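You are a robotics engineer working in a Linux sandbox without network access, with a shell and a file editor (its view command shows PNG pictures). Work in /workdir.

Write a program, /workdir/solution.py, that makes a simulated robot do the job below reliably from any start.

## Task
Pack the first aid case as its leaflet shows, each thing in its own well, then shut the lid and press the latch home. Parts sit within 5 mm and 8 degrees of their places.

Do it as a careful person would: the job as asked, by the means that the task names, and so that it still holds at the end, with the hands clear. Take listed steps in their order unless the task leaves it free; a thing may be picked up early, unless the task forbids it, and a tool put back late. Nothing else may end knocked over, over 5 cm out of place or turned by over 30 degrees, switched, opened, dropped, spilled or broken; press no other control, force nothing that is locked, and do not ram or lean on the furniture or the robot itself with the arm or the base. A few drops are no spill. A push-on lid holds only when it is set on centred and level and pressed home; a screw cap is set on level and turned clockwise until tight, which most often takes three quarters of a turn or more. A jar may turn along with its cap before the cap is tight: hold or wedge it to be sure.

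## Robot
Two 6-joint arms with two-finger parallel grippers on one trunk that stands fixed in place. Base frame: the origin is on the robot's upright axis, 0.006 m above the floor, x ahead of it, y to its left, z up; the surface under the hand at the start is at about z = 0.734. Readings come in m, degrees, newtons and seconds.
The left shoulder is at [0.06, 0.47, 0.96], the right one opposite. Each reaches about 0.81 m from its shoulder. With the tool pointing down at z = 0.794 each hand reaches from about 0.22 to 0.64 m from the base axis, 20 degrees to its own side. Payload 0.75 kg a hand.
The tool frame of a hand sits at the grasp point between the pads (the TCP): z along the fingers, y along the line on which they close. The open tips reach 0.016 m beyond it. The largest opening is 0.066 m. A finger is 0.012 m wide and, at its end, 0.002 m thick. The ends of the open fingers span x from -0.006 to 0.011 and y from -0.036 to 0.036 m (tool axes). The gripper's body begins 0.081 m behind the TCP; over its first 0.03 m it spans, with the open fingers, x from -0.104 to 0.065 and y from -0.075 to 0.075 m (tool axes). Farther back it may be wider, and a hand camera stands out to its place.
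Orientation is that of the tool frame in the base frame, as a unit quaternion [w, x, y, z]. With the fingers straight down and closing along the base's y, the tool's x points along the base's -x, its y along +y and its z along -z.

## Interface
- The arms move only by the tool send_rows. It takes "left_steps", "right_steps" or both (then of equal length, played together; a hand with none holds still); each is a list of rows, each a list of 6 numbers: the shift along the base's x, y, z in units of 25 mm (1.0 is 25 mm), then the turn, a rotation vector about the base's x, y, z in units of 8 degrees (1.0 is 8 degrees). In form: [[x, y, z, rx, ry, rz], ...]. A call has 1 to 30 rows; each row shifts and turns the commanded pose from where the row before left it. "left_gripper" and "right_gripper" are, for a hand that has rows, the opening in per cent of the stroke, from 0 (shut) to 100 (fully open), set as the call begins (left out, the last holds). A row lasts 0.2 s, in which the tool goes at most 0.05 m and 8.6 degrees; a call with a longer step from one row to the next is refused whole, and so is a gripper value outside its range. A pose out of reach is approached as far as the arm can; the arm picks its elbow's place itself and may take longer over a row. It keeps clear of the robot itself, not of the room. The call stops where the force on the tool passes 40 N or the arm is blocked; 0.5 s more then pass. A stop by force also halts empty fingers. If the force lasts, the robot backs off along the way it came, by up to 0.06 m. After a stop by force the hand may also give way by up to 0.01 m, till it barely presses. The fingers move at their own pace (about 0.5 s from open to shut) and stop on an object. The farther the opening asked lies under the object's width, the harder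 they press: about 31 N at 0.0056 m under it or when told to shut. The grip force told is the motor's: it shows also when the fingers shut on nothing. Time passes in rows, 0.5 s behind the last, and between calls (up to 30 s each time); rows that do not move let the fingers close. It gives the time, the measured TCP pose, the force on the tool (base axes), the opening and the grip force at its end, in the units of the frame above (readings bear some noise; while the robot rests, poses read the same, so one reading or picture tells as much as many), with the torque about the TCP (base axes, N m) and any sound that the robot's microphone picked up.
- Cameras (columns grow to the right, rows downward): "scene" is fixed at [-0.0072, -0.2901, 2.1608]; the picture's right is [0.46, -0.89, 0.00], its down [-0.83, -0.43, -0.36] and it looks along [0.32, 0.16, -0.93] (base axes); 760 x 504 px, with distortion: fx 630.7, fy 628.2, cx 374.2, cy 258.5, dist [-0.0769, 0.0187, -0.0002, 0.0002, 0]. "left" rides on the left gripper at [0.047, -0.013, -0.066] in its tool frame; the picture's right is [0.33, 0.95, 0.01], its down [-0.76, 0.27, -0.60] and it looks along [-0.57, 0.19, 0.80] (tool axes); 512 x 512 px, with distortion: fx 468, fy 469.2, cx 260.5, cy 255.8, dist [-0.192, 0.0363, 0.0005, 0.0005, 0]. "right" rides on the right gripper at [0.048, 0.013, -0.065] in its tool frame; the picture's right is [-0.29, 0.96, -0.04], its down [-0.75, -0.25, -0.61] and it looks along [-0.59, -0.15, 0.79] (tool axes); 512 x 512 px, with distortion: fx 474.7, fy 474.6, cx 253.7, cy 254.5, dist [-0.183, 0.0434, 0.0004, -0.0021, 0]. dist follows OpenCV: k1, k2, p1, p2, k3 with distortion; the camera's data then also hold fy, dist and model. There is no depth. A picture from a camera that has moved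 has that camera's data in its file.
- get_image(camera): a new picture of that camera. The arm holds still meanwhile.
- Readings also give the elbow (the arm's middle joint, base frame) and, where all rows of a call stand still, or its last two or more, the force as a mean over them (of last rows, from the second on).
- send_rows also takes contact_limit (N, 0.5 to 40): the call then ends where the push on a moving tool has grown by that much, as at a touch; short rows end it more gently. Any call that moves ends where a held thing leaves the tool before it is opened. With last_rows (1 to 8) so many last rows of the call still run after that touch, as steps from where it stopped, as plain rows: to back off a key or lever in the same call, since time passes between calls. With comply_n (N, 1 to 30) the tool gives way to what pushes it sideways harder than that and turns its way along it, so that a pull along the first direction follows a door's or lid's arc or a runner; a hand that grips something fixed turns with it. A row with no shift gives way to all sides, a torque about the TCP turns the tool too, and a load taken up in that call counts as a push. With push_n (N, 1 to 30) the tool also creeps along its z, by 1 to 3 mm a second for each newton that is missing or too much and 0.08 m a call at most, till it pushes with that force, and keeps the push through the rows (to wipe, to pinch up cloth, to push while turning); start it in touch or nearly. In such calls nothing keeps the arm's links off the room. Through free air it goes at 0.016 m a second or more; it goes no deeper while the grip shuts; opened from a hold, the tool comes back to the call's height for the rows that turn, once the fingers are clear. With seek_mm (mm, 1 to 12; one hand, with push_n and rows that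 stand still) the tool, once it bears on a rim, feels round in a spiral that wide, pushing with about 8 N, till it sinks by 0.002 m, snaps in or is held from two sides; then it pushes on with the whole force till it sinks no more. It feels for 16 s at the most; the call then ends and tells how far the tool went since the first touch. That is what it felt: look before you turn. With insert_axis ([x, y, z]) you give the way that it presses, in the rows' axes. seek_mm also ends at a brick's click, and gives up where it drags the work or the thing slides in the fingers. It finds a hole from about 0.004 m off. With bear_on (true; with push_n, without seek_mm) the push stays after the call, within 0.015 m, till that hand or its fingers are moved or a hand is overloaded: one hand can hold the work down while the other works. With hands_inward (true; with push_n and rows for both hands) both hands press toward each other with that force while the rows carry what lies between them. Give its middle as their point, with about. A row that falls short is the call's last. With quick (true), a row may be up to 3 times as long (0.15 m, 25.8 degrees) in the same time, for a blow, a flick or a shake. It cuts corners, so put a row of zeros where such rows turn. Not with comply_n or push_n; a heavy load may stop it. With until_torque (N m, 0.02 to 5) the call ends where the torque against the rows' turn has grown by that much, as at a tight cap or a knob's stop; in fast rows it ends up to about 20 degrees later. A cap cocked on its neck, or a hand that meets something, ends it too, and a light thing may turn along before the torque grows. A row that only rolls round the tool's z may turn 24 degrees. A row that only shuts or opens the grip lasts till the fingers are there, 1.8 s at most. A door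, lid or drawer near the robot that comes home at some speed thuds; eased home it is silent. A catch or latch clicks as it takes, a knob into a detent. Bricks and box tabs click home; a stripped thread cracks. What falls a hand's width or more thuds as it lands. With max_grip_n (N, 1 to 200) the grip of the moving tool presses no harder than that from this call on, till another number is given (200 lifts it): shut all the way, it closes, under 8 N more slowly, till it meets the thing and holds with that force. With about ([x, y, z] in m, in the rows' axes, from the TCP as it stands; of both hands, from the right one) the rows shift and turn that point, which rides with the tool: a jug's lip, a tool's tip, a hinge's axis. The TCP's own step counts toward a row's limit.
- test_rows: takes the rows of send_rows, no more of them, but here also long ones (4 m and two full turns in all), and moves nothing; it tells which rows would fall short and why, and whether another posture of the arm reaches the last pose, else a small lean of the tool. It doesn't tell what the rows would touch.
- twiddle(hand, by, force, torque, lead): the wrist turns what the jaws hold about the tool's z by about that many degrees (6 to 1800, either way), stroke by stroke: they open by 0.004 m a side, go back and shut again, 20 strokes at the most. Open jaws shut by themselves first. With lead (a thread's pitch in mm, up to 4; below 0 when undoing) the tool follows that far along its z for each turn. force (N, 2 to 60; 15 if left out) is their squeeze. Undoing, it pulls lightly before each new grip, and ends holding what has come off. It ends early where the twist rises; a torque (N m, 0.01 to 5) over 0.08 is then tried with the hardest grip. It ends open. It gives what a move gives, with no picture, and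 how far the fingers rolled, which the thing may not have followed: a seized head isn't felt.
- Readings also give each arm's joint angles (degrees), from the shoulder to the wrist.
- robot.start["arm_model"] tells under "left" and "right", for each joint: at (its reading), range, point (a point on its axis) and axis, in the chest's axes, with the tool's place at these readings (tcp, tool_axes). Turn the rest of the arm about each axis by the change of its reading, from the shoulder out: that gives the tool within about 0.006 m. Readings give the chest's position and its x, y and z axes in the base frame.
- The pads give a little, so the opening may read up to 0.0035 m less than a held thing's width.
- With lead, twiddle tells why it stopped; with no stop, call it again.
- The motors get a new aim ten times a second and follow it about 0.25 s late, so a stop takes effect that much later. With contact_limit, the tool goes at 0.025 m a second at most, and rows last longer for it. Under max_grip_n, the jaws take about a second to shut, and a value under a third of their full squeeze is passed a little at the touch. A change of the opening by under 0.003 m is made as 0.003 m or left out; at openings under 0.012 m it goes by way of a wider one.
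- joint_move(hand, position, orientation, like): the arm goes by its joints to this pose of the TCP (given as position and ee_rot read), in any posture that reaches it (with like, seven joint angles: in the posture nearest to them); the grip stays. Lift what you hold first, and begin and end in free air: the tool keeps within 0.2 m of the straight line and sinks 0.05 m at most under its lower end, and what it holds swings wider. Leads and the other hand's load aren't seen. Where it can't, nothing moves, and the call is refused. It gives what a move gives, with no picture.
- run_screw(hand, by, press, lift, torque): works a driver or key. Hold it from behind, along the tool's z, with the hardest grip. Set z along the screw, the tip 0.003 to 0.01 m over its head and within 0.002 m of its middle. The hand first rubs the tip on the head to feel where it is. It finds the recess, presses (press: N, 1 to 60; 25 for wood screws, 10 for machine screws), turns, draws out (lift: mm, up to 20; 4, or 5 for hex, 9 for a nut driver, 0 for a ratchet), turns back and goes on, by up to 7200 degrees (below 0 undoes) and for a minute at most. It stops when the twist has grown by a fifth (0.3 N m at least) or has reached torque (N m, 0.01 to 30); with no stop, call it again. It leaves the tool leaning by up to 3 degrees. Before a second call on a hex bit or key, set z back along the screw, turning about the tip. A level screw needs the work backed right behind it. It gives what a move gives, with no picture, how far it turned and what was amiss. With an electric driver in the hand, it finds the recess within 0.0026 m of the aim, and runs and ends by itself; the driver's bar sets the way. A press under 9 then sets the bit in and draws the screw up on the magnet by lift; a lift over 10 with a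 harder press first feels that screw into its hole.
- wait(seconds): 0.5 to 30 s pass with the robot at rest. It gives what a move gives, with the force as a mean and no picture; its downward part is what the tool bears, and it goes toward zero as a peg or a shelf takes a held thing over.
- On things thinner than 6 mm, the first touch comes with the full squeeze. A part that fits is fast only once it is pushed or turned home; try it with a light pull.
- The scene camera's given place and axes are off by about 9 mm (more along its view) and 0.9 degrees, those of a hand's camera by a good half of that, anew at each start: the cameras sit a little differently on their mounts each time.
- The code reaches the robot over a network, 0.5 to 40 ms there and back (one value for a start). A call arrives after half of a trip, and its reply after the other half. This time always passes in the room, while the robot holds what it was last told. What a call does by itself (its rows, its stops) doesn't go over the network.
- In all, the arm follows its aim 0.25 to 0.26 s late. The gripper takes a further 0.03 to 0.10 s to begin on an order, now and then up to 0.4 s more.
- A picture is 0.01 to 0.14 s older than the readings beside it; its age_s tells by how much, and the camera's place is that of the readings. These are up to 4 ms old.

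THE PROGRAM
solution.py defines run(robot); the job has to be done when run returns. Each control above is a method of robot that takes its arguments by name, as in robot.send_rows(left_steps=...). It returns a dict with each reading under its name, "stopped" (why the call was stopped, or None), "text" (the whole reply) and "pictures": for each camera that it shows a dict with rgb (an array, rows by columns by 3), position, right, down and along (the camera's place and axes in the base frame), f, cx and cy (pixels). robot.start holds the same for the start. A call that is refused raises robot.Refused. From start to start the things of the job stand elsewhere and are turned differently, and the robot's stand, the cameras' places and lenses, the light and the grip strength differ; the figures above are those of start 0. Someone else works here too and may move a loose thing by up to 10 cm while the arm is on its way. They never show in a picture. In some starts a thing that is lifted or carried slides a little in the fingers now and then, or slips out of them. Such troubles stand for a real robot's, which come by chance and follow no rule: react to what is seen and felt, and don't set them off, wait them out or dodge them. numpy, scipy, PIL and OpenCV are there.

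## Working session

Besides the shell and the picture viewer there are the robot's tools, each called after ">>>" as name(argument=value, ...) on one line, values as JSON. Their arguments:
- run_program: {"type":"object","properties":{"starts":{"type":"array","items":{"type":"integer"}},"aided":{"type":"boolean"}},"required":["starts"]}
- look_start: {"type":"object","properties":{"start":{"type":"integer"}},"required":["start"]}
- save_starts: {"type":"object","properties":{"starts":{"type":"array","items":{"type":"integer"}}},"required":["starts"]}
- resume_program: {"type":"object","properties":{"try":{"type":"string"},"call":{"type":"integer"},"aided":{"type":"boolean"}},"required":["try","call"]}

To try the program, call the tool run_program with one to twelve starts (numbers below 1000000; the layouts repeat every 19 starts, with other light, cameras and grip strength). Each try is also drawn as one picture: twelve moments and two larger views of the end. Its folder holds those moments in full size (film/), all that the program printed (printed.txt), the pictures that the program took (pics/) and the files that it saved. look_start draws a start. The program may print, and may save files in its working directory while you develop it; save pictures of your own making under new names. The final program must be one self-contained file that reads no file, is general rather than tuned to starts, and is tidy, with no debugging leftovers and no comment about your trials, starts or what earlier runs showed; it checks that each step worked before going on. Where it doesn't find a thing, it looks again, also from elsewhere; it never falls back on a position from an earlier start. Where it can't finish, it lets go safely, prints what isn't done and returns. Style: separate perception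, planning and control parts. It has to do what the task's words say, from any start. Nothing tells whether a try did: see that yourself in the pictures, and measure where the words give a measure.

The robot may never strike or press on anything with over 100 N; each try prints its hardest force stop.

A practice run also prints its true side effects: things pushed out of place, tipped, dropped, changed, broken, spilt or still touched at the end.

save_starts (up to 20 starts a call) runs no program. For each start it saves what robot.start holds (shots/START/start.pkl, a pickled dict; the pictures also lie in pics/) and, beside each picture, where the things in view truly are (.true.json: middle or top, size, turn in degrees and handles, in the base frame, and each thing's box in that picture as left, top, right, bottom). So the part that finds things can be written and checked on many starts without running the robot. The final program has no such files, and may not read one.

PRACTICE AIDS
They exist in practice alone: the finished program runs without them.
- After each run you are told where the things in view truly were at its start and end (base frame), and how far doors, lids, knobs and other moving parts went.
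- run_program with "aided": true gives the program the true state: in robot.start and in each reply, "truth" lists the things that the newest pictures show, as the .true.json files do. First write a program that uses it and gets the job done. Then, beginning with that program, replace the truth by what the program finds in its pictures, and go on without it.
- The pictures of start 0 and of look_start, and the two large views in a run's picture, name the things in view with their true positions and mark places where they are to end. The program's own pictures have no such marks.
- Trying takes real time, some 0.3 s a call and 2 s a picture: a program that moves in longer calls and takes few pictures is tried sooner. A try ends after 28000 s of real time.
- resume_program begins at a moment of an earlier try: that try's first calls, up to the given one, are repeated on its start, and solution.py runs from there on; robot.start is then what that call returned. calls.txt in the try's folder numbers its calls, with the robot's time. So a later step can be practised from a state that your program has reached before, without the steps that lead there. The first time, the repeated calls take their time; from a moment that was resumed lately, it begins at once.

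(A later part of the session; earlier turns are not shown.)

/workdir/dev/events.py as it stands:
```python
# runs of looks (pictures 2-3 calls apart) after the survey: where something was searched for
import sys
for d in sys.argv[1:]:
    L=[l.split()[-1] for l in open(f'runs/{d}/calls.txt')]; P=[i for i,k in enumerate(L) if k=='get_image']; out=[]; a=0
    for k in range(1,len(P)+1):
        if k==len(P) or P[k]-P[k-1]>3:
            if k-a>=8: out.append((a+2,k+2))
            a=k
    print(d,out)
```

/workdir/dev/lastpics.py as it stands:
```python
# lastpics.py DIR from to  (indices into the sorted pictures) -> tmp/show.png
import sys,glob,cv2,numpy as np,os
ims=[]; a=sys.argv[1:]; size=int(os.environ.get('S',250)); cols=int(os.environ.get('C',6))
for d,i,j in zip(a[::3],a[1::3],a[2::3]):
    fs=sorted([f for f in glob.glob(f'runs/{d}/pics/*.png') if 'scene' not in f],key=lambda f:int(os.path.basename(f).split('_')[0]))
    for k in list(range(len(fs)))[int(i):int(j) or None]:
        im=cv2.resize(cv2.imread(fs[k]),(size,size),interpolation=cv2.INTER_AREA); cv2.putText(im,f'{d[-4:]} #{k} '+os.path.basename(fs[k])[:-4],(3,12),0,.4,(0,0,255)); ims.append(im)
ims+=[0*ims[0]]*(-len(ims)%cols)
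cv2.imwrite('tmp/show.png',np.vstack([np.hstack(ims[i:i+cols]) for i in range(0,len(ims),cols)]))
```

View /workdir/runs/096_start13305/film.png

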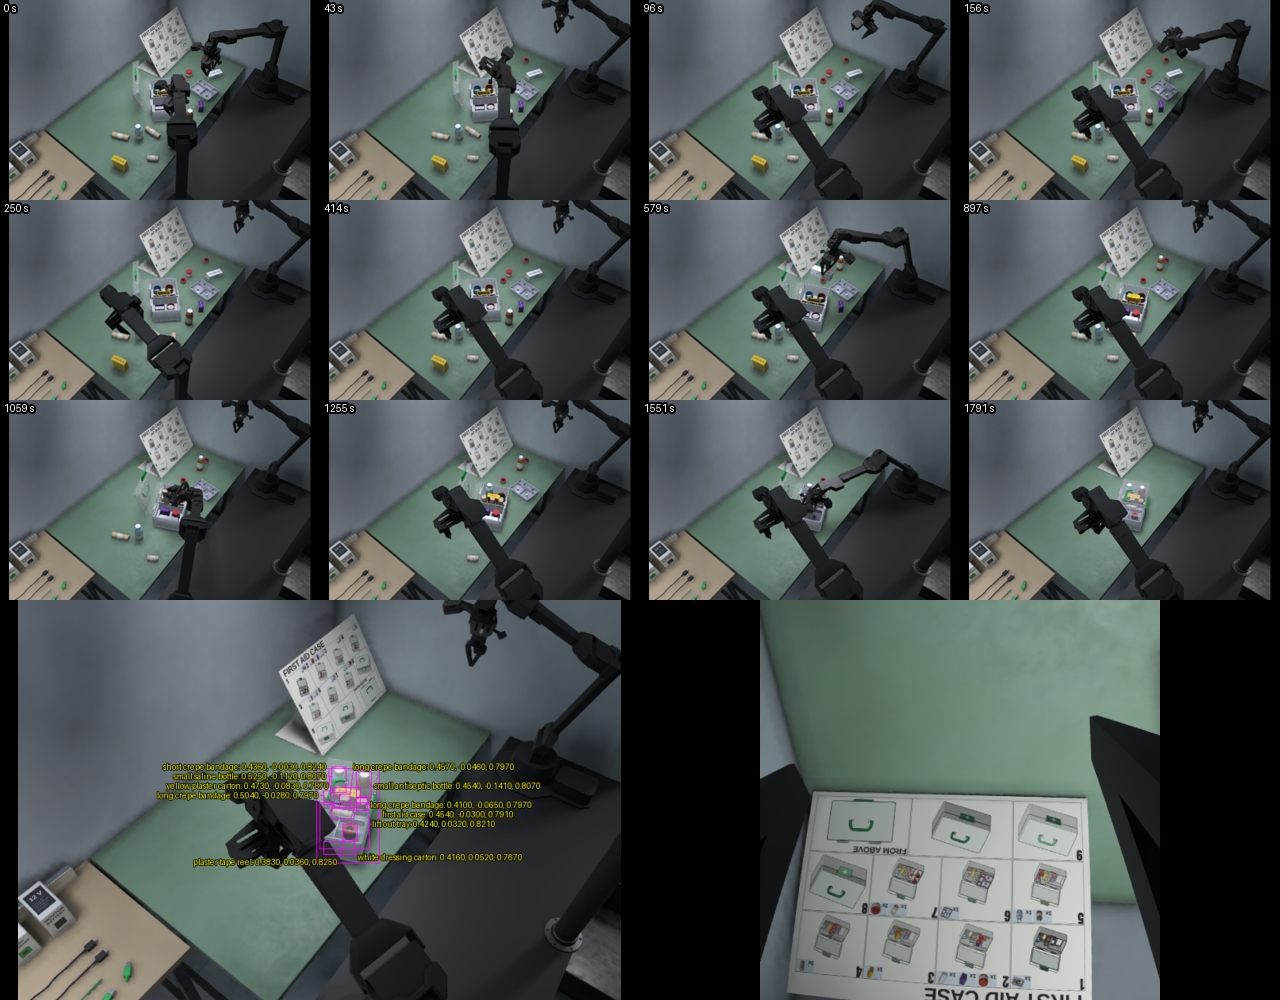

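View /workdir/runs/096_start13302/film.png

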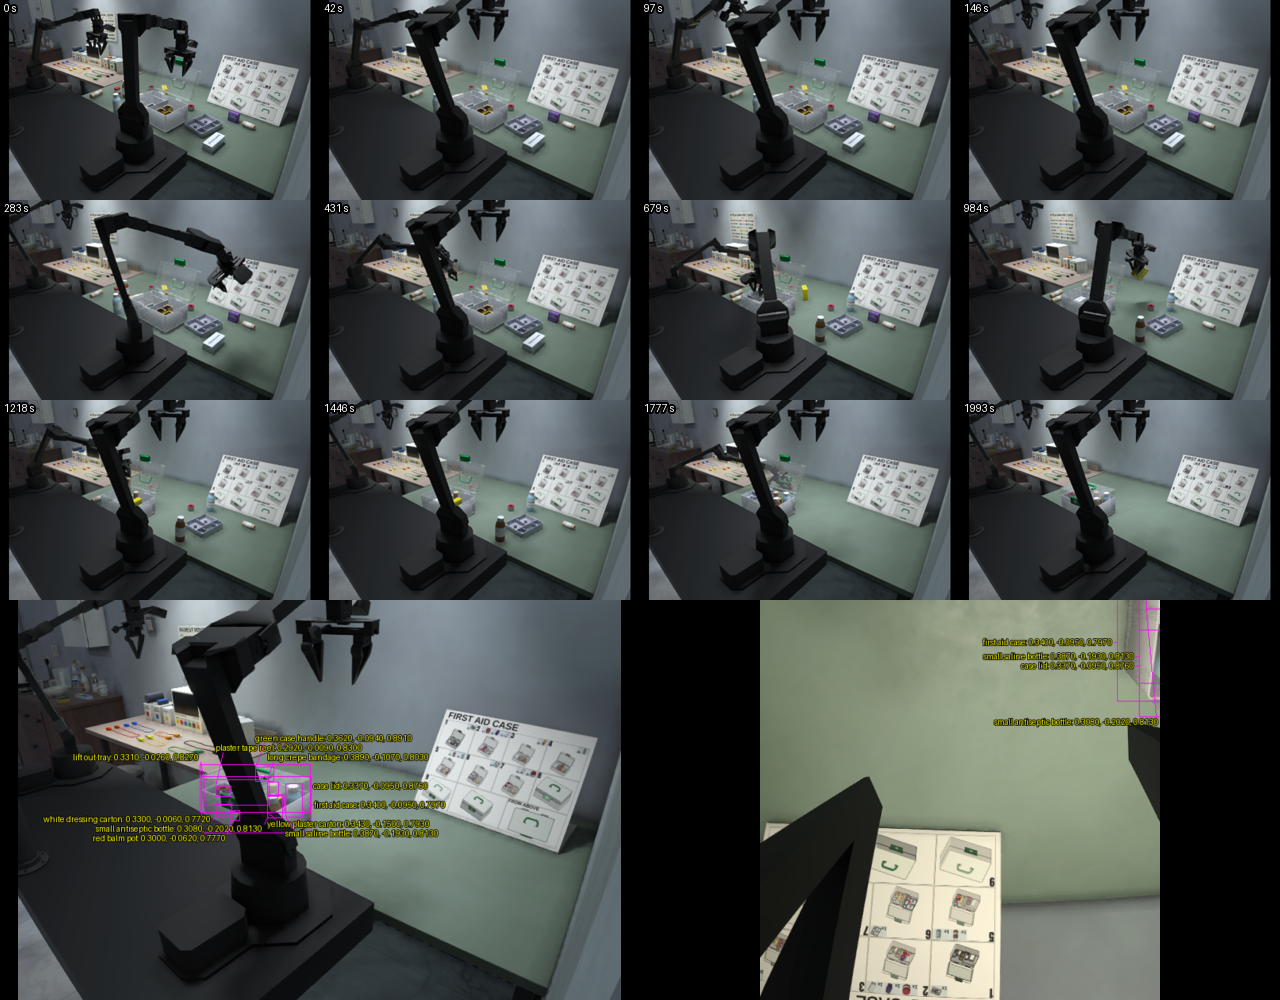

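```bash
cd /workdir && cat src/20_things.py
```

```text
@dataclass
class Grasps:
    """Tool poses in a thing's frame, with the width gripped and how poor a hold each gives."""
    poses: np.ndarray
    widths: np.ndarray
    costs: np.ndarray

    @classmethod
    def around(cls, shape, contacts, tilts, backs=(0,)):
        """From contacts (frame with y across the jaws, width, cost), tilted about that y.

        With `backs` the contact comes that much nearer to the fingertips than the pads' middle.
        """
        rows = [(frame @ turn(1, tilt * DEG) @ DOWN @ shift(*-PAD - back * MM * Z), width * MM, cost + 0.08 * back)
                for frame, width, cost in contacts for tilt in tilts for back in backs]
        poses, widths, costs = (np.array(column) for column in zip(*rows))
        points = carry(inverse(poses), shape.edges[::3, :3])
        behind = points[..., 2] < np.where(points[..., 0] > 0.03, -0.05, -0.064)
        clear = ~np.any(behind & (points[..., 0] < 0.07) & (points[..., 0] > -0.03), 1)
        for number in np.flatnonzero(clear):
            tips = [finger_points(side, widths[number] + 8 * MM, np.arange(-24, 17, 4)) for side in (-1, 1)]
            tips = carry(poses[number], np.reshape(tips, (-1, 3)))
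            clear[number] = block_distance(tips[:, None] - shape.blocks[:, :3], shape.blocks[:, 3:]).min() > 3 * MM
        return cls(poses[clear], widths[clear], costs[clear])

    def __add__(self, other):
        return Grasps(*map(np.concatenate, zip(vars(self).values(), vars(other).values())))


@dataclass
class Print:
    """A printed face: a grid of points on it, and whether ink makes each lighter (1) or darker (-1)."""
    normal: np.ndarray
    points: np.ndarray
    ink: np.ndarray

    @classmethod
    def of_lines(cls, half, normal, up, lines, shade):
        """On a box; the lines run along y, with half length, bottom and top in shares of the half face."""
        u, v = np.meshgrid(np.linspace(-0.9, 0.9, 40), np.linspace(-0.88, 0.88, 40))
        ink = sum((np.abs(u) < length) & (v > bottom) & (v < top) for length, bottom, top in lines)
        return cls(normal, (normal + u[..., None] * Y + v[..., None] * up) * half, shade * ink.astype(float))


@dataclass(eq=False)
class Kind:
    name: str
    shape: Shape
    rests: list = field(default_factory=lambda: [np.eye(4)])  # on a level top, the usual one first
    symmetry: np.ndarray = field(default_factory=lambda: np.eye(4)[None])
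    grasps: Grasps = None
    squeeze: float = 20.0
    pinch: float = STROKE  # how far under its width the jaws may close
    release: float = 5 * MM  # how far over its width they must open to let it go
    round: bool = False
    soft: bool = False
    vivid: float = 0.7  # the share of its colours that pictures can be trusted to bear out
    cant: float = 0.4  # how far off level the jaws may close on it
    prints: list = field(default_factory=list)
    unmistakable: float = 0.0  # the share of its edges that tells it even where none of its print shows
    lookalikes: np.ndarray = None  # turns that hardly change its outline, so that only its print tells them apart
    dented: Shape = None  # how it looks once the jaws have shut on it beyond that pinch

    @property
    def proof(self):
        """The share of its edges that must show to tell it for sure; white things have nothing else."""
        return {TRAY: 0.55, WHITE_CARTON: 0.45, CASE: 0.5}.get(self, 0.33 if self.soft else 0.28)


def carton(name, size, colour, title, shade, **traits):
    x, y, z = half = np.array(size) / 2
    shape = Shape(2.0).box((-x, x), (-y, y), (-z, z), colour).finish()
    sides = [np.eye(4), turn(1, np.pi / 2), turn(0, np.pi / 2)]

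    def contacts(frames, depths):
        for frame, (depth, cost) in itertools.product(frames, depths):
            length, width, height = np.abs(half @ frame[:3, :3].round()) * [1, 2, 1]
            for along in np.linspace(10 - length, length - 10, 1 + 2 * int(length / 18)) if width < 55 else ():
                yield frame @ shift(along * MM, 0, (height - depth) * MM), width, cost + (along / 40) ** 2 + (width > 48)

    spins = turn(2, np.arange(0, 360, 90) * DEG)
    upright = Grasps.around(shape, contacts(spins[:2], [(2, 1.0), (7, 0.3), (14, 0.0)]), np.arange(-70, 71, 5))
    toppled = Grasps.around(shape, contacts([*sides[1] @ spins, *sides[2] @ spins, *DOWN @ spins[:2]], [(9, 6.0)]),
                            np.arange(-60, 61, 15))
    faces = (X, Z, title), (-X, Z, title), (Z, X, [(0.82, -0.18, 0.18)])
    return Kind(name, shape, [shift(z=abs(side[2, :3] @ half) * MM) @ side for side in sides], spins[::2], upright + toppled,
                squeeze=8.0, prints=[Print.of_lines(shape.half, *face, shade) for face in faces],
                lookalikes=turn(0, np.arange(0, 360, 90 if abs(y - z) < 3 else 180) * DEG), **traits)


def cylinder(name, profile, posts, holds, backs=(0,), lies=False, either_end=False, facets=10, **traits):
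    """A round thing; `posts` enclose it, `holds` are heights to grip at, with width and cost.

    It may be put down rolled by a multiple of `facets` degrees.
    """
    shape = Shape(2.0).lathe(profile)
    for radius, heights in posts:
        shape.post(0, 0, radius, heights)
    shape.finish()
    rests = [shift(z=shape.half[2]), shift(z=(posts[0][0] - 1.2 * lies) * MM) @ turn(1, np.pi / 2)]
    symmetry = turn(2, np.arange(0, 360, facets) * DEG)
    if either_end:
        symmetry = np.concatenate([symmetry, DOWN @ symmetry])
    contacts = [(shift(z=height * MM) @ turn(2, roll * DEG), width, cost)
                for height, width, cost in holds for roll in range(0, facets, 10)]
    return Kind(name, shape, rests[::-1] if lies else rests, symmetry,
                Grasps.around(shape, contacts, np.arange(-112.5, 113, 7.5), backs), round=True, **traits)


def bottle(name, colour):
    profile = [(0, -58.6, colour, 0), (21.9, -58.6, colour, 1), (22, -29.9, colour, 0), (22.5, -29.9, GREY, 1),
               (22.5, 16, GREY, 1), (22, 16, colour, 0), (22, 20, colour, 0), (18.9, 33, colour, 0),
               (12.2, 40.5, colour, 0), (12, 42, colour, 0), (14.2, 42, WHITE, 1), (14.2, 57, WHITE, 0),
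               (13.1, 58.8, WHITE, 1), (0, 58.8, WHITE, 0)]
    return cylinder(name, profile, [(22.2, (-58.6, 30)), (14.2, (30, 58.6))], [(50, 28.4, 0.0), (5, 44.4, 1.0)])


def roll_profile(waist, radius, half):
    upper = [(waist + 0.8, 13.8, WHITE, 1), (waist, 13.8, BEIGE, 0), (radius, half - 2.1, BEIGE, 0),
             (radius - 2.1, half, BEIGE, 1), (0, half, BEIGE, 0)]
    return [(r, -z, BEIGE, sharp) for r, z, _, sharp in upper[::-1]] + upper


def bandage(name, radius, half, holds, backs, **traits):
    return cylinder(name, roll_profile(radius, radius, half), [(radius, (-half, half))],
                    [(height, 2 * radius, cost) for height, cost in holds],
                    backs, lies=True, either_end=True, soft=True, squeeze=2.0, **traits)


def pot():
    profile = [(0, -22.2, RED, 0), (20.5, -22.2, RED, 1), (20.5, -11.1, RED, 0), (21, -11.1, GREY, 1),
               (21, 8, GREY, 1), (21.1, 20.6, RED, 0), (19.9, 22.1, RED, 1), (0, 22.1, RED, 0)]
    return cylinder("red balm pot", profile, [(20.7, (-22.2, 22.2))], [(20, 41.4, 0.8), (15, 41.4, 0.0), (5, 41.4, 0.2)])


def reel():
    profile = [(9.3, -12.3, RED, 0), (10.0, -13.3, RED, 1), (19.2, -13.3, RED, 1), (19.2, -11.7, RED, 0), (19.2, 11.7, GREY, 0),
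               (19.2, 13.3, RED, 1), (10.0, 13.3, RED, 1), (9.3, 12.3, RED, 0), (9.3, -12.3, GREY, 0)]
    return cylinder("plaster tape reel", profile, [(19.2, (-13.3, 13.3))],
                    [(9, 38.4, 0.3), (4, 38.4, 0.0)], (0, 5), either_end=True)


def tray():
    shape = Shape().tub(59.6, 76.9, 27.6, 3, LILAC).box((19.1, 21.5), (-74.4, 74.4), (3, 27.6), LILAC)
    shape.box((-57.1, 19.1), (-1.2, 1.2), (3, 25.6), LILAC)
    peg = [(7.9, 3, LILAC, 1), (7.9, 17.2, LILAC, 1), (4.9, 21.1, LILAC, 1), (0, 21.1, LILAC, 0)]
    for side in (-1, 1):
        shape.box((21.5, 57.1), (35.1 * side - 1.2, 35.1 * side + 1.2), (3, 23.6), LILAC)
        shape.lathe(peg, -19.7, 37.6 * side).post(-19.7, 37.6 * side, 7.9, (3, 21.1))
    contacts = [(shift(x * MM, 0, 19 * MM), WALL, abs(x) / 15) for x in (0, -12, -24)]
    contacts += [(shift(20.3 * MM, y * MM, 19 * MM) @ turn(2, np.pi / 2), WALL, 1.5) for y in (-18, 18)]
    contacts += [(frame @ turn(2, np.pi), width, cost) for frame, width, cost in contacts]
    return Kind("lift out tray", shape.finish(), squeeze=200.0,
                grasps=Grasps.around(shape, contacts, np.arange(-55, 56, 5)))


def case():
    shape = Shape().tub(133, 81.1, RIM, FLOOR, WHITE).box((-7.75, -5.1), (-78.7, 78.7), (FLOOR, 76.1), WHITE)
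    for ys in ((-78.7, -73.9), (73.9, 78.7)):
        shape.faces((-130, -7.8), ys, (58.7, LEDGE), WHITE)
        shape.block((-130, -7.8), ys, (58.7, LEDGE)).outline((-130, -7.8), ys, LEDGE)
    wells = [(16.75, y, 20, 20, 47.7, BEIGE) for y in (-51.35, 0, 51.35)]
    wells += [(57.3, 0, 19.5, 41.7, 37.6, YELLOW), (-36.6, 32.6, 19.45, 30.3, 18.7, PURPLE),
              (-91.8, 0, 27.35, 58.9, 18.7, GREY)]
    for x, y, a, b, top, colour in wells:
        shape.walls((x - a, x + a), (y - b, y + b), (FLOOR, top), 3.2, colour)
        shape.frame((x - a, x + a), (y - b, y + b), (FLOOR, top))
        for z in (FLOOR, top - 1.6):
            shape.outline((x - a + 3.2, x + a - 3.2), (y - b + 3.2, y + b - 3.2), z)
    rings = [(103.75, 39.5, 26.3, 42.7, BLUE), (103.75, -39.5, 26.3, 42.7, BROWN), (-36.6, -34.6, 25, 18.7, RED)]
    for x, y, r, top, colour in rings:
        profile = [(r, FLOOR, colour, 1), (r, top, colour, 1), (r - 1.5, top, colour, 0),
                   (r - 2.9, top - 2, colour, 1), (r - 2.9, FLOOR, colour, 1)]
        shape.lathe(profile, x, y).post(x, y, r, (FLOOR, top), 2.9)
    contacts = [(shift(-6.4 * MM, y * MM, 66 * MM) @ turn(2, np.pi / 2), abs(y) / 50) for y in (-40, 0, 40)]
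    contacts += [(shift(x * MM, -79.9 * MM, 85 * MM), 1 + abs(x) / 80) for x in (-105, -80, -40, 20, 60, 105)]
    contacts += [(shift(x * MM, y * MM, (82 + abs(y) / 15) * MM) @ turn(2, np.pi / 2), 2.0)
                 for x in (-131.8, 131.8) for y in (-45, -20, 0, 25, 50)]
    contacts = [(frame @ turn(0, cant * DEG) @ turn(2, flip), WALL + 0.3 * abs(cant) + (cant / 11) ** 2, cost + 0.1 * abs(cant))
                for frame, cost in contacts for flip in (0, np.pi) for cant in range(-42, 43, 14)]
    return Kind("first aid case", shape.finish(), [shift(z=2.5 * MM)], squeeze=200.0, cant=0.7,
                grasps=Grasps.around(shape, contacts, np.arange(-60, 61, 10)))


def latch():
    shape = Shape(1.5).box((-38, 38), (-5.8, -3.2), (-34, 3.1), GREEN)
    shape.faces((-38, 38), (-3.2, 3), (-3, 3), GREEN)
    for a, b in ((11.6, 4.2), (4.2, 11.6)):
        shape.faces((-a, a), (-6, -5.8), (-13.2 - b, -13.2 + b), WHITE)
    arm = np.array([(0, 0, 11.6), (4.2, 0, 11.6), (4.2, 0, 4.2), (11.6, 0, 4.2), (11.6, 0, 0)])
    for mirror, k in itertools.product(itertools.product((-1, 1), (1,), (-1, 1)), range(4)):
        shape.line(*arm[k:k + 2] * mirror + (0, -6, -13.2))
    return Kind("latch", shape.finish())


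FLOOR, LEDGE, RIM = 4.0, 61.6, 93.05
HINGE, LATCH_PIVOT = shift(0, 83.6 * MM, 95.5 * MM), shift(0, -169.3 * MM, 10.8 * MM)
LID = (Shape().box((-133, 133), (-165, -2.5), (-2.5, 41), WHITE).block((-56, 56), (-54, -35), (41, 56))
       .block((-56, -36), (-92, -35), (41, 56)).block((36, 56), (-92, -35), (41, 56)).finish())
LATCH_EDGE = np.array([0, -5.8, -34]) * MM  # where the latch is pressed
CASE_BULK = Shape().box((-133, 133), (-88, 88), (-2, RIM), WHITE).finish()
CASE, LATCH, TRAY, POT, REEL = case(), latch(), tray(), pot(), reel()
WHITE_CARTON = carton("white dressing carton", (45.4, 108.5, 35.5), WHITE, [(0.24, 0.42, 0.78), (0.38, -0.1, 0.26)], -1,
                      unmistakable=1.0)
PURPLE_CARTON = carton("purple lozenge carton", (29.6, 51.3, 49.3), PURPLE, [(0.56, 0.39, 0.64), (0.8, -0.02, 0.22)], 1,
                       unmistakable=0.5)
YELLOW_CARTON = carton("yellow plaster carton", (29.6, 73.9, 76.9), YELLOW, [(0.8, 0.36, 0.62), (0.8, -0.08, 0.18)], -1,
                       vivid=0.4)
SALINE, ANTISEPTIC = bottle("small saline bottle", (150, 190, 225)), bottle("small antiseptic bottle", BROWN)
LONG_BANDAGE = bandage("long crepe bandage", 14.9, 49.3, [(39, 0.4), (32, 0.1), (22, 0.0)], (0, 4), release=2 * MM)
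SHORT_BANDAGE = bandage("short crepe bandage", 13.9, 29.6, [(0, 0.0), (10, 12.0), (20, 16.0)], (5,), facets=180,
                        pinch=6 * MM, release=3.5 * MM)


@dataclass(eq=False)
class Seat:
    """Where a thing belongs in its holder, and the ways in which it may be let go there."""
    kind: Kind
    holder: Kind
    foot: tuple  # the middle of its underside
    depth: float  # how far its well or peg guides it
    leans: tuple = ()  # degrees that it may still lean when let go
    gaps: tuple = (0,)  # how far above the bottom it may be let go
    fall: float = 0.1  # the cost of each mm of that
    rest: int = 0
    facing: float = 0.0
    play: tuple = (1, 1, 0.7, 1, 1, 2)  # mm and degrees
    sidestep: float = 0.0  # mm along the holder's x, once past its rim, to clear a lower wall
    proof: float = 0.27  # the share of its edges that must show there
    ends: float = 0.0  # where the well is a loose fit: the height at which fingertips can centre it by its ends

    @property
    def pose(self):
        return shift(*np.array(self.foot) * MM) @ turn(2, self.facing) @ self.kind.rests[self.rest]

    def takes(self, pose, ideal):
        """Whether a thing at this pose can only be in the seat."""
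        miss = (pose - ideal)[:3, 3] / MM
        return (np.hypot(*miss[:2]) < 2 + 2.5 * self.play[0] and abs(miss[2]) < 2.5 + 0.15 * self.depth
                and twist(self.kind, pose, ideal) < (2 + 2.3 * max(self.play[3:])) * DEG)

    def releases(self):
        """Poses in the holder and their costs."""
        tips = [(0, 0)] + list(itertools.product(self.leans, np.arange(0, 360, 45 if self.kind.round else 90)))
        foot, rows = shift(*np.array(self.foot) * MM), []
        for (lean, towards), gap in itertools.product(tips, self.gaps):
            tip = turn(2, towards * DEG) @ turn(1, lean * DEG) @ turn(2, -towards * DEG)
            pose = foot @ tip @ inverse(foot) @ self.pose
            sunk = [carry(p, self.kind.shape.edges[:, :3])[:, 2].min() for p in (self.pose, pose)]
            rows.append((shift(z=gap * MM + sunk[0] - sunk[1]) @ pose, 0.2 * lean + self.fall * (gap - self.gaps[0])))
        return (np.array(column) for column in zip(*rows))


# The leaflet's steps in their order; within a step the order is free.
STEPS = (
    [Seat(WHITE_CARTON, CASE, (-91.8, 0, FLOOR), 14.7, (4, 8, 12), (0, 8, 17, 26, 35), proof=0.5),
     Seat(PURPLE_CARTON, CASE, (-36.6, 32.6, FLOOR), 14.7, (4, 8), (0, 8, 17, 26), proof=0.4),
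     Seat(POT, CASE, (-36.6, -34.6, FLOOR), 14.7, (4, 8), (0, 8, 17, 26))],
    [Seat(YELLOW_CARTON, CASE, (57.3, 0, FLOOR), 33.6, (3,), (2, 10, 18), proof=0.38)],
    [Seat(LONG_BANDAGE, CASE, (16.75, y, FLOOR), 43.7, (), (5, 13, 24), rest=1, play=(2.2, 2.2, 1, 3, 3, 2))
     for y in (51.35, 0, -51.35)],
    [Seat(SALINE, CASE, (103.75, 39.5, FLOOR), 38.7, (), (1, 10)),
     Seat(ANTISEPTIC, CASE, (103.75, -39.5, FLOOR), 38.7, (), (1, 10))],
    [Seat(TRAY, CASE, (-69.2, 0, LEDGE), RIM - LEDGE, play=(1, 1, 0.7, 0.6, 0.6, 0.7), sidestep=-2, proof=0.58)],
    [Seat(SHORT_BANDAGE, TRAY, (39.3, 0, 3), 24.6, (6,), (9, 12, 15, 18, 22, 26), fall=0.35, facing=np.pi / 2,
          play=(3, 3, 1, 1, 1, 4), ends=25.2),
     *(Seat(REEL, TRAY, (-19.7, y, 3), 18.1, (), (1, 6, 12), proof=0.35) for y in (37.6, -37.6))],
)
TRAY_SEAT = STEPS[4][0]
SEATS = [seat for step in STEPS for seat in step]
DESK = np.array([0.35, 0.6])  # half the table's top


def lid_pose(angle):
    return HINGE @ turn(0, -np.asarray(angle))


def latch_pose(lid, angle):
    return lid_pose(lid) @ LATCH_PIVOT @ turn(0, -np.asarray(angle))


def cover_angles(pose):
    """How far lid and latch stand open, from the latch's pose in the case."""
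    lid = wrap(heading(LATCH_PIVOT[1:3, 3]) - heading((pose - HINGE)[1:3, 3]))
    return lid, wrap(-heading(pose[1:3, 1]) - lid)


def leaflet_shape(width):
    """The leaflet's board; it leans back from its lower edge, which lies along y."""
    return Shape(8.0).box((0, 0.75 * width / MM), (-width / 2 / MM, width / 2 / MM), (-4, 0), PAPER).finish()


LEAFLET_LEAN = turn(1, -62 * DEG)
```

```bash
cd /workdir && wc -l src/*.py && sed -n '/^class Packer/,$p' src/70_job.py
```

```text
    85 src/00_geometry.py
   178 src/10_shape.py
   104 src/15_robot.py
   295 src/20_things.py
   210 src/30_edges.py
   299 src/35_world.py
   462 src/40_find.py
   243 src/50_plan.py
   472 src/55_tasks.py
   129 src/57_closing.py
   147 src/60_control.py
   573 src/70_job.py
    94 src/80_close.py
    83 src/90_run.py
  3374 total
class Packer:
    """Carries out single moves of things."""

    def __init__(self, world, hands, eyes, planner):
        self.world, self.hands, self.eyes, self.planner = world, hands, eyes, planner
        self.widths = dict.fromkeys(HANDS, 0.0)  # of what each hand gripped last

    def review(self, view, thing):
        """Check the case and the loose things in a view; tells whether `thing` is where it should be."""
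        world, case = self.world, self.world.first(CASE)
        world.loosen(case, self.eyes.has_moved(view, case, NUDGED) * NUDGED)
        others = [other for other in world.things if other is not thing and (other.holder is None or other.kind is TRAY)]
        for other in others:
            self.eyes.confirm(view, other)
        return self.eyes.confirm(view, thing)

    def straddle(self, move, within=1.3 * MM):
        """Bring the open jaws around a thing, looking at it from afar and once more from close by."""
        world, hands, hand, thing = self.world, self.hands, move.hand, move.thing
        hands.park(other_hand(hand))
        planned = world.pose(thing)
        world.loosen(thing, doubt(2, 2, 0, 0, 0, 2))
        view = hands.look_at(hand, world.points(thing), 0.13 + 1.5 * thing.kind.shape.reach,
                             near=solve_joints(hand, planned @ move.grip), effort=1.0, slant=(0, 60))
        if view and self.review(view, thing) is False:
            raise lost(thing)
        obstacles = Obstacles.around(world, [thing, *move.nudged] if move.width > 0.01 else [])
        plays = np.array([12] if move.nudged else [24, 18, 12]) * MM
        plays = plays if np.allclose(move.grip, move.held) else np.array([STROKE])
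        hands.grip(hand, hands.motion.opening(hand, obstacles, world.pose(thing) @ move.grip, move.width + plays))
        back = hands.back_off(hand, world.pose(thing) @ move.grip, move.nudged)
        hands.go(hand, solve_joints(hand, hands.way_out(hand, back @ world.pose(thing) @ move.grip, move.nudged, 0.02)))
        hands.slide(hand, back @ world.pose(thing) @ move.grip, 0.012, learning=0.7)
        if self.review(self.eyes.take(hand), thing) is False:
            raise lost(thing)
        tool = world.pose(thing) @ move.grip
        tips = [carry(tool, finger_points(side, world.stances[hand].opening, [16])) for side in (-1, 1)]
        hands.settle(hand, shift(z=max(world.table + 3 * MM - np.array(tips)[..., 2].min(), 0)) @ tool, within)
        self.widths[hand] = move.width

    def seize(self, move, squeeze):
        self.straddle(move)
        kind = move.thing.kind
        width = self.hands.grip(move.hand, move.width - kind.pinch, squeeze)
        self.widths[move.hand] = max(width, move.width)
        if not max(move.width - (27 if kind.soft else 20) * MM, MM) < width < move.width + 8 * MM:
            raise Setback(f"the grip on the {kind.name} failed")

    def centre(self, move, thing):
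        """Pinch a thing lightly in its well and shift it to the middle."""
        hands, hand = self.hands, move.hand
        self.straddle(move, 0.6 * MM)
        middle = self.world.pose(thing.holder) @ move.held
        hands.grip(hand, move.width - 4 * MM, thing.kind.squeeze)
        try:
            hands.settle(hand, middle, 0.9 * MM)
        finally:
            hands.grip(hand, move.width)  # any wider, and the fingers could wedge in the well
            hands.slide(hand, shift(z=8 * MM) @ middle, 0.006, learning=0.0)
        hands.grip(hand, STROKE)
        hands.withdraw(hand)
        self.world.put(thing, self.world.seat_pose(move.goal), doubt(*move.goal.play), thing.holder)
        self.verify(move)

    def pick(self, move):
        world, hand, thing = self.world, move.hand, move.thing
        thing.tried += (world.pose(thing) @ move.grip,)
        self.seize(move, thing.kind.squeeze)
        slip = to_step(inverse(world.tool(hand)) @ world.pose(thing) @ move.held) * [1, 0, 1, 0, 1, 0]
        world.put(thing, world.tool(hand) @ to_pose(slip) @ inverse(move.held), IN_GRIP * (1 + thing.kind.soft), hand)
        thing.seat, thing.tried = None, ()

    def slide_case(self, move):
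        world, hands, hand, case = self.world, self.hands, move.hand, move.thing
        self.seize(move, 15.0 if move.width > WEDGED else CASE.squeeze)  # a hard grip aslant would tip it
        grip, before = inverse(world.pose(case)) @ world.tool(hand), world.pose(case)
        try:
            hands.slide(hand, shift(z=-MM) @ move.goal @ shift(z=(before - move.goal)[2, 3]) @ grip, 0.008, learning=0.0)
        finally:
            hands.grip(hand, move.width + PICK_PLAY)
            step = to_step(inverse(before) @ world.tool(hand) @ inverse(grip)) * [1, 1, 0, 0, 0, 1]
            world.put(case, before @ to_pose(step), doubt(7, 7, 0.3, 0.1, 0.1, 7))
        hands.slide(hand, hands.back_off(hand, world.tool(hand)) @ world.tool(hand), 0.012)
        hands.withdraw(hand)

    def canted(self, view, thing):
        """Whether a view suggests that a held thing has turned in the jaws; if so, its pose is doubted."""
        suspect = not thing.kind.soft and self.eyes.has_moved(view, thing, CANTED)
        self.world.loosen(thing, suspect * CANTED)
        return suspect

    def inspect_load(self, hand):
        """Measure with the hand's own camera how the held thing sits in the fingers."""
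        world, arm, thing = self.world, self.hands.arms[hand], self.world.load(hand)
        view = self.eyes.take(hand)
        world.loosen(thing, doubt(0.7, 0.2, 0.7, 0.4, 1.5, 0.4))
        canted = self.canted(view, thing)
        if seen := self.review(view, thing):
            world.loosen(thing, (canted or thing.kind is TRAY) * CANTED / 2)
        else:
            world.loosen(thing, SLIPPED)
            if seen := self.eyes.confirm(view, thing):
                world.loosen(thing, SLIPPED)
        if not seen and thing.kind.dented:  # pinched too lightly for the jaws to tell whether it is still there
            arm.grip(0.0, thing.kind.squeeze)
            if arm.holds():
                world.squeezed.add(thing.kind)
        if not arm.holds() or not (seen or arm.presses()):
            world.put(thing, world.pose(thing), ON_TABLE)
            raise lost(thing)

    def witness(self, hand, seat, enough):
        """Let the other hand look at the held thing from the side, till its foot's place is known well enough."""
        world, thing, holder = self.world, self.world.load(hand), self.world.first(seat.holder)
        foot = np.r_[inverse(world.pose(thing))[:3, 2] * -seat.kind.rests[seat.rest][2, 3], 1]
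        world.loosen(thing, thing.kind.soft * doubt(1, 1, 1, 2, 2, 1))
        for _ in range(1 + 2 * thing.kind.soft):
            spread = world.uncertainty(
                lambda state: (inverse(world.pose(holder, state)) @ world.pose(thing, state) @ foot)[:, :2])
            sizes, axes = np.linalg.eigh(spread)
            if np.sqrt(sizes[1]) < enough:
                break
            points = np.vstack([world.points(thing, most=50), world.points(world.first(CASE), most=15)])
            arc = np.arange(0, 181, 30)[:, None] * DEG
            blind = points.mean(0) + np.cos(arc) * (world.pose(holder)[:3, :2] @ axes[:, 1]) + np.sin(arc) * Z
            view = self.hands.look_at(other_hand(hand), points, 0.22, 0.1, slant=(25, 80), rises=(-0.05, 0.0, 0.05),
                                      effort=0.05, unlike=blind)
            if view:
                self.canted(view, thing)
                if self.review(view, thing) is False:
                    world.loosen(thing, 2 * IN_GRIP)
                    self.eyes.confirm(view, thing)

    def measure_load(self, hand, seat):
        """Tells how far the held thing turns out to have shifted in the fingers."""
        thing = self.world.load(hand)
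        before = self.world.in_hand(thing)
        self.inspect_load(hand)
        if seat and thing.kind.prints:  # the holding hand sees a carton's sides too flatly to be sure how it leans
            self.world.loosen(thing, doubt(0, 0.5, 0, 2.5, 0, 2))
            self.witness(hand, seat, 0.0)
        elif seat:
            self.witness(hand, seat, 2.5 * MM)
        return offset(thing.kind, before, self.world.in_hand(thing))

    def place(self, move):
        world, hands, hand, thing, goal = self.world, self.hands, move.hand, move.thing, move.goal
        seat = goal if isinstance(goal, Seat) else None

        def holder():
            return world.holder_pose(seat) if seat else shift(z=world.table)

        def aim(lift):
            return shift(z=lift) @ holder() @ target @ inverse(world.in_hand(thing))

        hands.withdraw(hand, move.nudged)
        self.inspect_load(hand)
        for attempt in range(5):
            pose = self.planner.placing(thing, move.width, goal)
            if pose is None:
                thing.misfits += 1
                raise Setback(f"the {thing.kind.name} sits badly in the fingers")
            target, lift = inverse(holder()) @ pose, 0.012
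            if seat:
                bottom = world.points(thing, world.seat_pose(seat))[:, 2].min()
                lift = max(bottom + seat.depth * MM * world.scale - world.points(thing, pose)[:, 2].min() + 0.006, 0.0)
            hands.park(other_hand(hand))
            hands.go(hand, solve_joints(hand, hands.way_out(hand, aim(lift), least=0.02)))
            if self.measure_load(hand, seat) > 3 * MM and attempt < 2:
                continue
            hands.park(other_hand(hand))
            entry = world.tool(hand)[:3, 3] - aim(lift)[:3, 3]
            for part in (0.8, 0.3, 0.0)[int(np.linalg.norm(entry) < 0.05):]:
                hands.slide(hand, shift(*part * entry * [part, part, 1]) @ aim(lift), 0.012, learning=0.7)
            if seat:
                self.inspect_load(hand)
                self.witness(hand, seat, (0.45 + 0.2 * seat.play[0]) * MM)
            if hands.motion.reaches(hand, np.array([aim(lift), aim(0.0)])):
                hands.settle(hand, aim(lift), (0.8 if seat else 5) * MM)
                if self.lower(hand, aim, lift, holder()[:3, 0] * (seat.sidestep * MM if seat else 0)):
                    break
                hands.slide(hand, aim(lift), 0.01)
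            hands.park(other_hand(hand))
            hands.withdraw(hand)
        else:
            raise Setback(f"the {thing.kind.name} won't go in")
        self.let_go(move, seat)

    def lower(self, hand, aim, lift, sidestep):
        """Lower the held thing by stages; tells whether it went all the way."""
        height = (lift - 0.02 + 2 * np.linalg.norm(sidestep)) * (lift > 0.028)
        self.hands.slide(hand, aim(height), 0.006, learning=0.0)
        self.inspect_load(hand)
        if self.world.tool(hand)[2, 3] - aim(height)[2, 3] > max(0.4 * (lift - height), 5 * MM):
            return False
        if sidestep.any():
            self.hands.slide(hand, shift(*sidestep) @ aim(height), 0.006, learning=0.0)
        if height:
            self.hands.slide(hand, shift(*sidestep / 2) @ aim(0.0), 0.008, learning=0.0)
        return not height or self.world.tool(hand)[2, 3] - aim(0.0)[2, 3] < 7 * MM

    def let_go(self, move, seat):
        world, hands, hand, thing = self.world, self.hands, move.hand, move.thing
        pose = world.pose(thing)
        obstacles, openings = Obstacles.around(world), move.width + thing.kind.release + np.array([11, 7, 3, 0]) * MM
        opening = hands.grip(hand, hands.motion.opening(hand, obstacles, world.tool(hand), openings))
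        ideal = (world.seat_pose(seat) if seat else move.goal) @ thing.kind.symmetry
        ideal = ideal[np.argmin(np.linalg.norm(ideal - pose, axis=(1, 2)))]
        world.put(thing, ideal, doubt(2.5, 2.5, 2.5, 3, 3, 3) if seat else ON_TABLE, seat and world.first(seat.holder))
        if opening < move.width + 3 * MM:
            hands.slide(hand, shift(z=0.01) @ world.tool(hand), 0.006, learning=0.0)
            hands.grip(hand, hands.motion.opening(hand, obstacles, world.tool(hand), openings + 4 * MM))
        hands.park(other_hand(hand))
        hands.slide(hand, hands.back_off(hand, world.tool(hand)) @ world.tool(hand), 0.012)
        hands.withdraw(hand)

    def verify(self, move):
        thing = move.thing
        for _ in range(2):
            view = self.hands.look_with_either(move.hand, self.world.points(thing), 0.15 + 1.5 * thing.kind.shape.reach)
            if view and self.review(view, thing):
                return
        raise lost(thing)

    def verify_seat(self, hand, thing, seat):
        """Weigh, in one view or more, whether the thing sits in its seat or askew."""
        world, views = self.world, []
        ideal, thing.seat = scaled(seat.pose, world.scale), None
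        for _ in range(3):
            view = self.hands.look_with_either(hand, world.points(thing), 0.14 + 1.5 * thing.kind.shape.reach, slant=(10, 45),
                                               unlike=[world.camera(view)[:3, 3] for view in views])
            if not view:
                break
            views.append(view)
            related = self.review(view, thing.holder) or len(views) > 1
            seated, _ = self.eyes.suppose(views, thing, ideal, doubt(*seat.play))
            free, pose = self.eyes.suppose(views, thing, ideal, ASKEW)
            rival = self.eyes.best_fit(views, thing, shift(z=7 * MM) @ ideal, ASKEW)
            allowance = 0.8 if seat.takes(pose, ideal) or len(views) > 1 else 1
            if related and seated > max(seat.proof, allowance * free, 0.72 * rival[0]):
                world.put(thing, world.seat_pose(seat), doubt(*seat.play), thing.holder)
                self.eyes.confirm(view, thing)
                thing.seat = seat
                return
        if not views:
            raise lost(thing)
        free, pose = rival if rival[0] > 1.15 * free else (free, pose)
        close = seat.takes(pose, ideal)
        if free < (0.8 * seat.proof if close else 0.35):
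            raise lost(thing)
        world.put(thing, world.holder_pose(seat) @ pose, doubt(1, 1, 1, 1, 1, 1), thing.holder)
        if not close:
            raise Setback(f"the {thing.kind.name} sits askew")
        thing.seat = seat

    def free(self, hand):
        """After a setback: put down what the hand holds, and bring it out into the open."""
        world, hands, thing = self.world, self.hands, self.world.load(hand)
        width = self.widths[hand]
        if thing:
            self.inspect_load(hand)
            move = Move(thing, hand, None, None, width, self.planner.resting_place(thing, width), 0.0)
            if move.goal is None:
                self.abandon(hand)
                raise lost(thing)
            self.place(move)
            return self.verify(move)
        astray = [thing for thing in world.things if thing.astray and thing.kind is not CASE]
        obstacles = Obstacles.around(world, astray)
        if hands.arms[hand].gripped is not None:
            hands.grip(hand, hands.motion.opening(hand, obstacles, world.tool(hand), width + np.array([16, 12, 8]) * MM))
        if obstacles.clearance(Body.now(world, hand), world.joints(hand)[None])[0] < 0.015:
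            hands.withdraw(hand, astray)

    def abandon(self, hand):
        """The last resort: lower the held thing till it touches something, and let go of it there."""
        world, hands, thing, above = self.world, self.hands, self.world.load(hand), self.world.tool(hand)
        with suppress(Setback):
            hands.slide(hand, shift(z=world.table - world.points(thing)[:, 2].min()) @ above,
                        0.005, learning=0.0, contact_limit=20)
        hands.grip(hand, self.widths[hand] + 16 * MM)
        world.put(thing, world.pose(thing), TUMBLED)
        hands.slide(hand, above)

    def carry_out(self, move):
        if move.thing.kind is CASE:
            self.slide_case(move)
        else:
            self.pick(move)
            self.place(move)
        if isinstance(move.goal, Seat):
            self.verify_seat(move.hand, move.thing, move.goal)
        else:
            self.verify(move)
```

```bash
cd /workdir && cat src/90_run.py; ls runs/096_start13310/pics | wc -l; python3 dev/events.py 096_start13310 096_start13305 096_start13302
```

```text
PATIENCE, MOST_MOVES = 25, 70  # how many setbacks the job puts up with, and how many moves of things


class Job:
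    def __init__(self, robot):
        self.world = world = World(robot.start)
        eyes, motion = Eyes(robot, world), MotionPlanner(world)
        finder, closing = Finder(world, eyes), ClosingPlanner(world, motion)
        self.planner = PackingPlanner(world, motion)
        self.case_planner = CasePlanner(world, self.planner, closing)
        self.hands = Hands(robot, world, motion, eyes)
        self.survey = Survey(world, self.hands, eyes, finder)
        self.packer = Packer(world, self.hands, eyes, self.planner)
        self.closer = Closer(world, self.hands, eyes, finder, closing)
        self.arrangements = 2  # how often the case may still be slid before the packing begins
        self.moves_made, self.centred, self.closed = 0, False, False
        self.troubles = (Setback, robot.Refused, ArithmeticError, LookupError, ValueError)

    def carry_out(self, moves):
        for move in moves:
            if self.moves_made == MOST_MOVES:
                raise Setback("the work gets no further", PATIENCE)
            self.moves_made += 1
            self.packer.carry_out(move)

    def make_room(self, urgent):
        moves = self.case_planner.moves(urgent)
        if not moves:
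            for thing in self.world.loose():  # perhaps it doesn't lie as believed
                thing.astray = any(seat in urgent and seat.kind is thing.kind for seat in SEATS)
            raise Setback("no hand can get at the next piece of work", 4)
        self.carry_out(moves)

    def work(self):
        """Put right what a setback has left, and do the rest of the job."""
        for hand in HANDS:
            self.packer.free(hand)
        self.survey.take_stock()
        while self.arrangements:
            moves = self.case_planner.moves()
            self.carry_out(moves)
            self.arrangements = (self.arrangements - 1) * bool(moves)
        while not all(self.world.filled(seat) for seat in SEATS):
            if move := self.planner.packing_move() or self.planner.freeing_move():
                self.carry_out([move])
            else:
                self.make_room(self.planner.pairs())
        if not self.centred:
            self.centred = True
            for thing in self.world.contents(self.world.first(CASE)):
                if move := self.planner.centring_move(thing):
                    self.packer.centre(move, thing)
        while not self.closed:
            self.closed = self.closer.close()
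            if not self.closed:
                self.make_room([LID])
        for hand in HANDS:
            self.hands.park(hand)

    def give_up(self):
        """Put down what the hands hold, clear them and tell what is left."""
        for attempt, hand in itertools.product(range(4), HANDS):
            with suppress(*self.troubles):
                if attempt > 1 and self.world.load(hand):
                    self.packer.abandon(hand)
                self.packer.free(hand)
                self.hands.park(hand)
        left = [f"packing the {seat.kind.name}" for seat in SEATS if not self.world.filled(seat)]
        left += ["shutting the lid"] * bool(self.world.lid > 4 * DEG) + ["pressing the latch home"] * (not self.closed)
        print(f"Not done: {', '.join(left) or 'parking the hands'}.")


def run(robot):
    job, patience = Job(robot), PATIENCE
    while patience > 0:
        try:
            job.work()
            print("The case is packed, shut and latched.")
            return
        except job.troubles as trouble:
            patience -= trouble.gravity if isinstance(trouble, Setback) else 4
            print(f"Setback: {trouble}.")
    job.give_up()
476
096_start13310 [(8, 28), (157, 167), (219, 228)]
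096_start13305 [(2, 13), (13, 45)]
096_start13302 [(8, 29), (29, 43), (171, 179)]
```

```bash
cd /workdir && grep -n "def centring_move" -A42 src/55_tasks.py; S=160 C=10 python3 dev/lastpics.py 096_start13310 345 415
```

```text
251:    def centring_move(self, thing):
252-        """If a thing lies too far from the middle of its well: how to take it by its ends, in its holder's frame."""
253-        world, seat, kind = self.world, thing.seat, thing.kind
254-        here, ideal = world.pose(thing), world.seat_pose(seat)
255-        places = (ideal, world.within(CASE, TRAY_SEAT.pose @ seat.pose)) if seat.ends else ()  # the tray has play too
256-        if all(np.linalg.norm((here - place)[:2, 3]) < 4 * MM and twist(kind, here, place) < 6 * DEG for place in places):
257-            return None
258-        tilts = np.arange(-55, 56, 5) * DEG
259-        tips = shift(*np.array(seat.foot[:2]) * MM, (seat.ends + 5 * np.abs(np.sin(tilts))) * MM) @ turn(1, tilts) @ DOWN
260-        holds, width = scaled(inverse(seat.pose) @ tips, world.scale) @ shift(*-TIP), 2 * kind.shape.half[2] * world.scale
261-        grasps = Grasps(holds, np.full(len(holds), width), 4 * np.abs(tilts))
262-        options = Options(self.motion, Obstacles.around(world, [thing, thing.holder]), kind, grasps, HANDS, *self.releases(ideal))
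263-        if (k := options.cheapest()) is None:
264-            return None
265-        tools = np.array([shift(*(here - ideal)[:2, 3]) @ options.tool[k], options.tool[k]])
266-        return Move(thing.holder, HANDS[options.hand[k]], *inverse(world.pose(thing.holder)) @ tools,
267-                    width, seat, options.cost[k])
268-
269-    def placing(self, thing, width, goal):
270-        """Where to let go of a held thing, given how it sits in the hand; None if it can't be done."""
271-        grasp = Grasps(inverse(self.world.in_hand(thing))[None], np.array([width]), np.zeros(1))
272-        options = Options(self.motion, Obstacles.around(self.world), thing.kind, grasp, [thing.holder],
273-                          *self.releases(goal, (0.0, 3.0, 8.0, 16.0)))
274-        k = options.cheapest()
275-        return None if k is None else options.tool[k] @ self.world.in_hand(thing)
276-
277-    def resting_place(self, thing, width):
278-        """A free pose on the table for a held thing: on its usual face, else on another, else as it hangs; or None."""
279-        kind, hanging = thing.kind, scaled(DOWN @ self.world.in_hand(thing), 0)
280-        hanging[2, 3] = -carry(hanging, kind.shape.skin)[:, 2].min()
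281-        for rests in (kind.rests[:1], kind.rests, [hanging]):
282-            spots = self.spots(thing, Obstacles.around(self.world), rests)
283-            if len(spots) and (pose := self.placing(thing, width, spots)) is not None:
284-                return min(spots, key=lambda spot: offset(kind, spot, pose))
285-        return None
286-
287-
288-class CasePlanner:
289-    """Decides whether the case should be slid to where its wells and the things are easier to reach."""
290-
291-    def __init__(self, world, packing, closing):
292-        self.world, self.packing, self.closing = world, packing, closing
293-        self.wrists, self.facing = {}, NoneTraceback (most recent call last):
  File "/workdir/dev/lastpics.py", line 8, in <module>
    ims+=[0*ims[0]]*(-len(ims)%cols)
            ~~~^^^
IndexError: list index out of range
```

View /workdir/tmp/show.png

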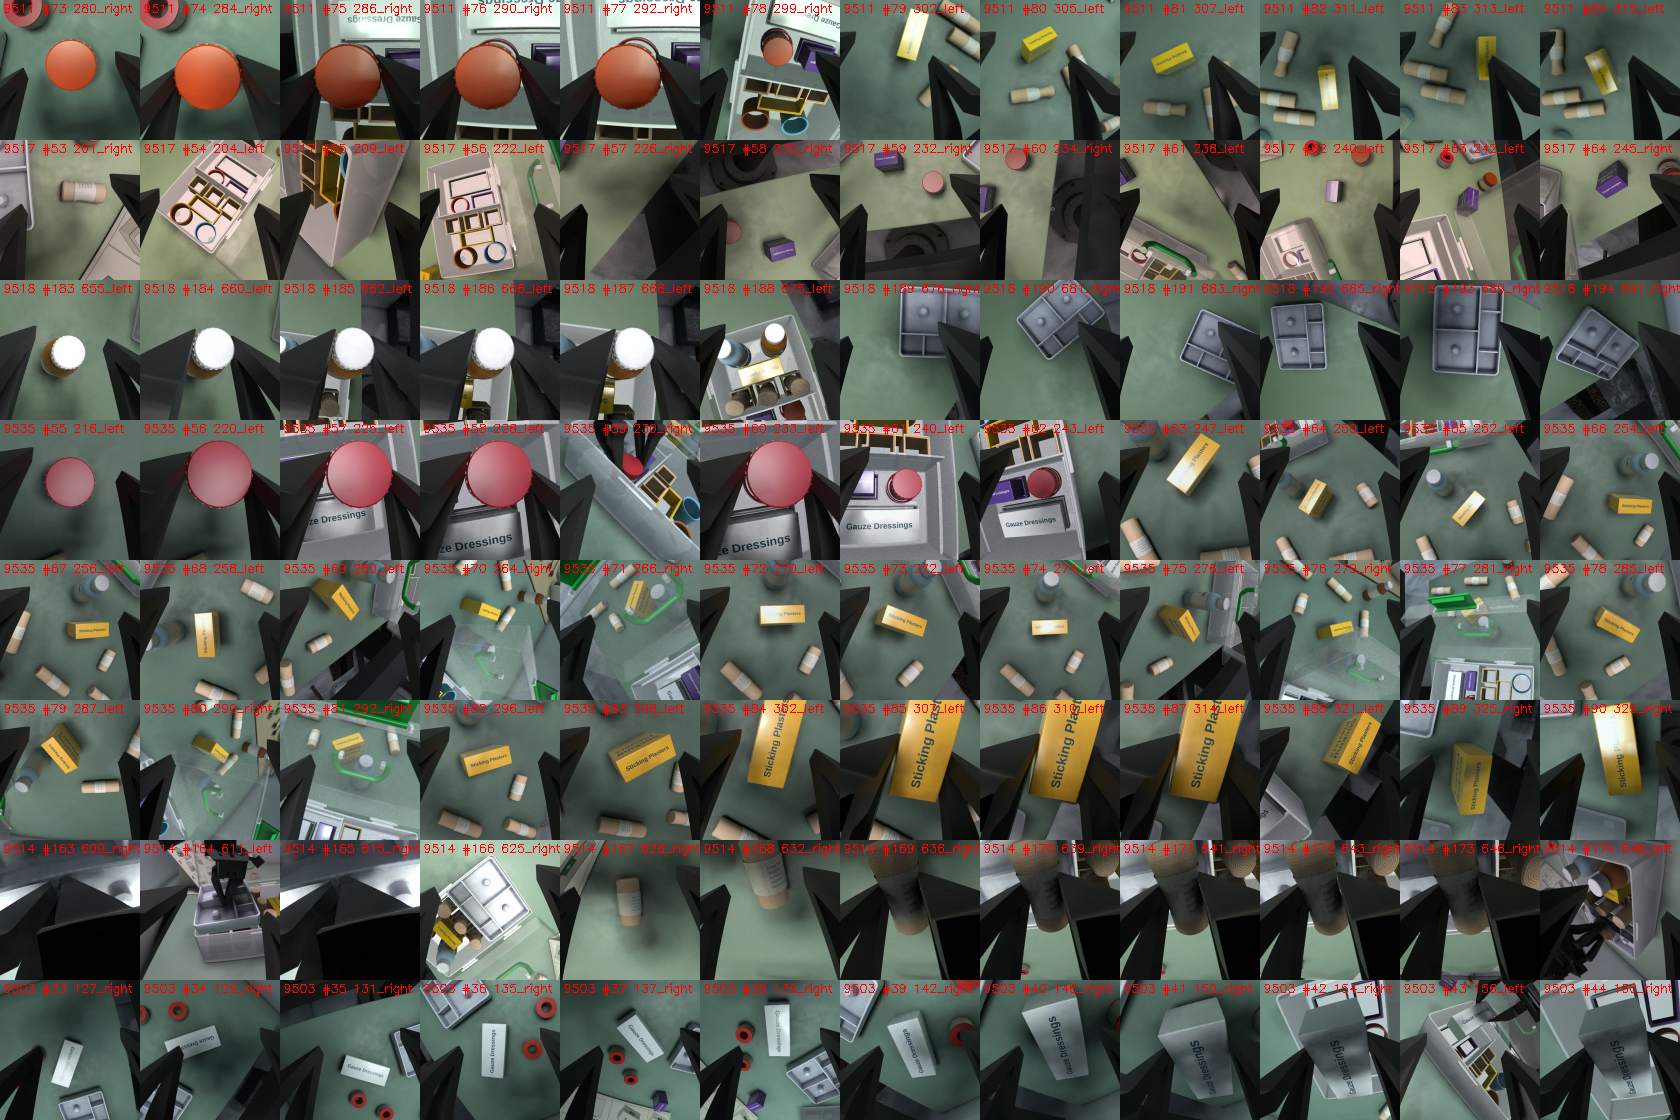

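```bash
cd /workdir && S=160 C=10 python3 dev/lastpics.py 096_start13310 153 233
```

```text
(no output)
```

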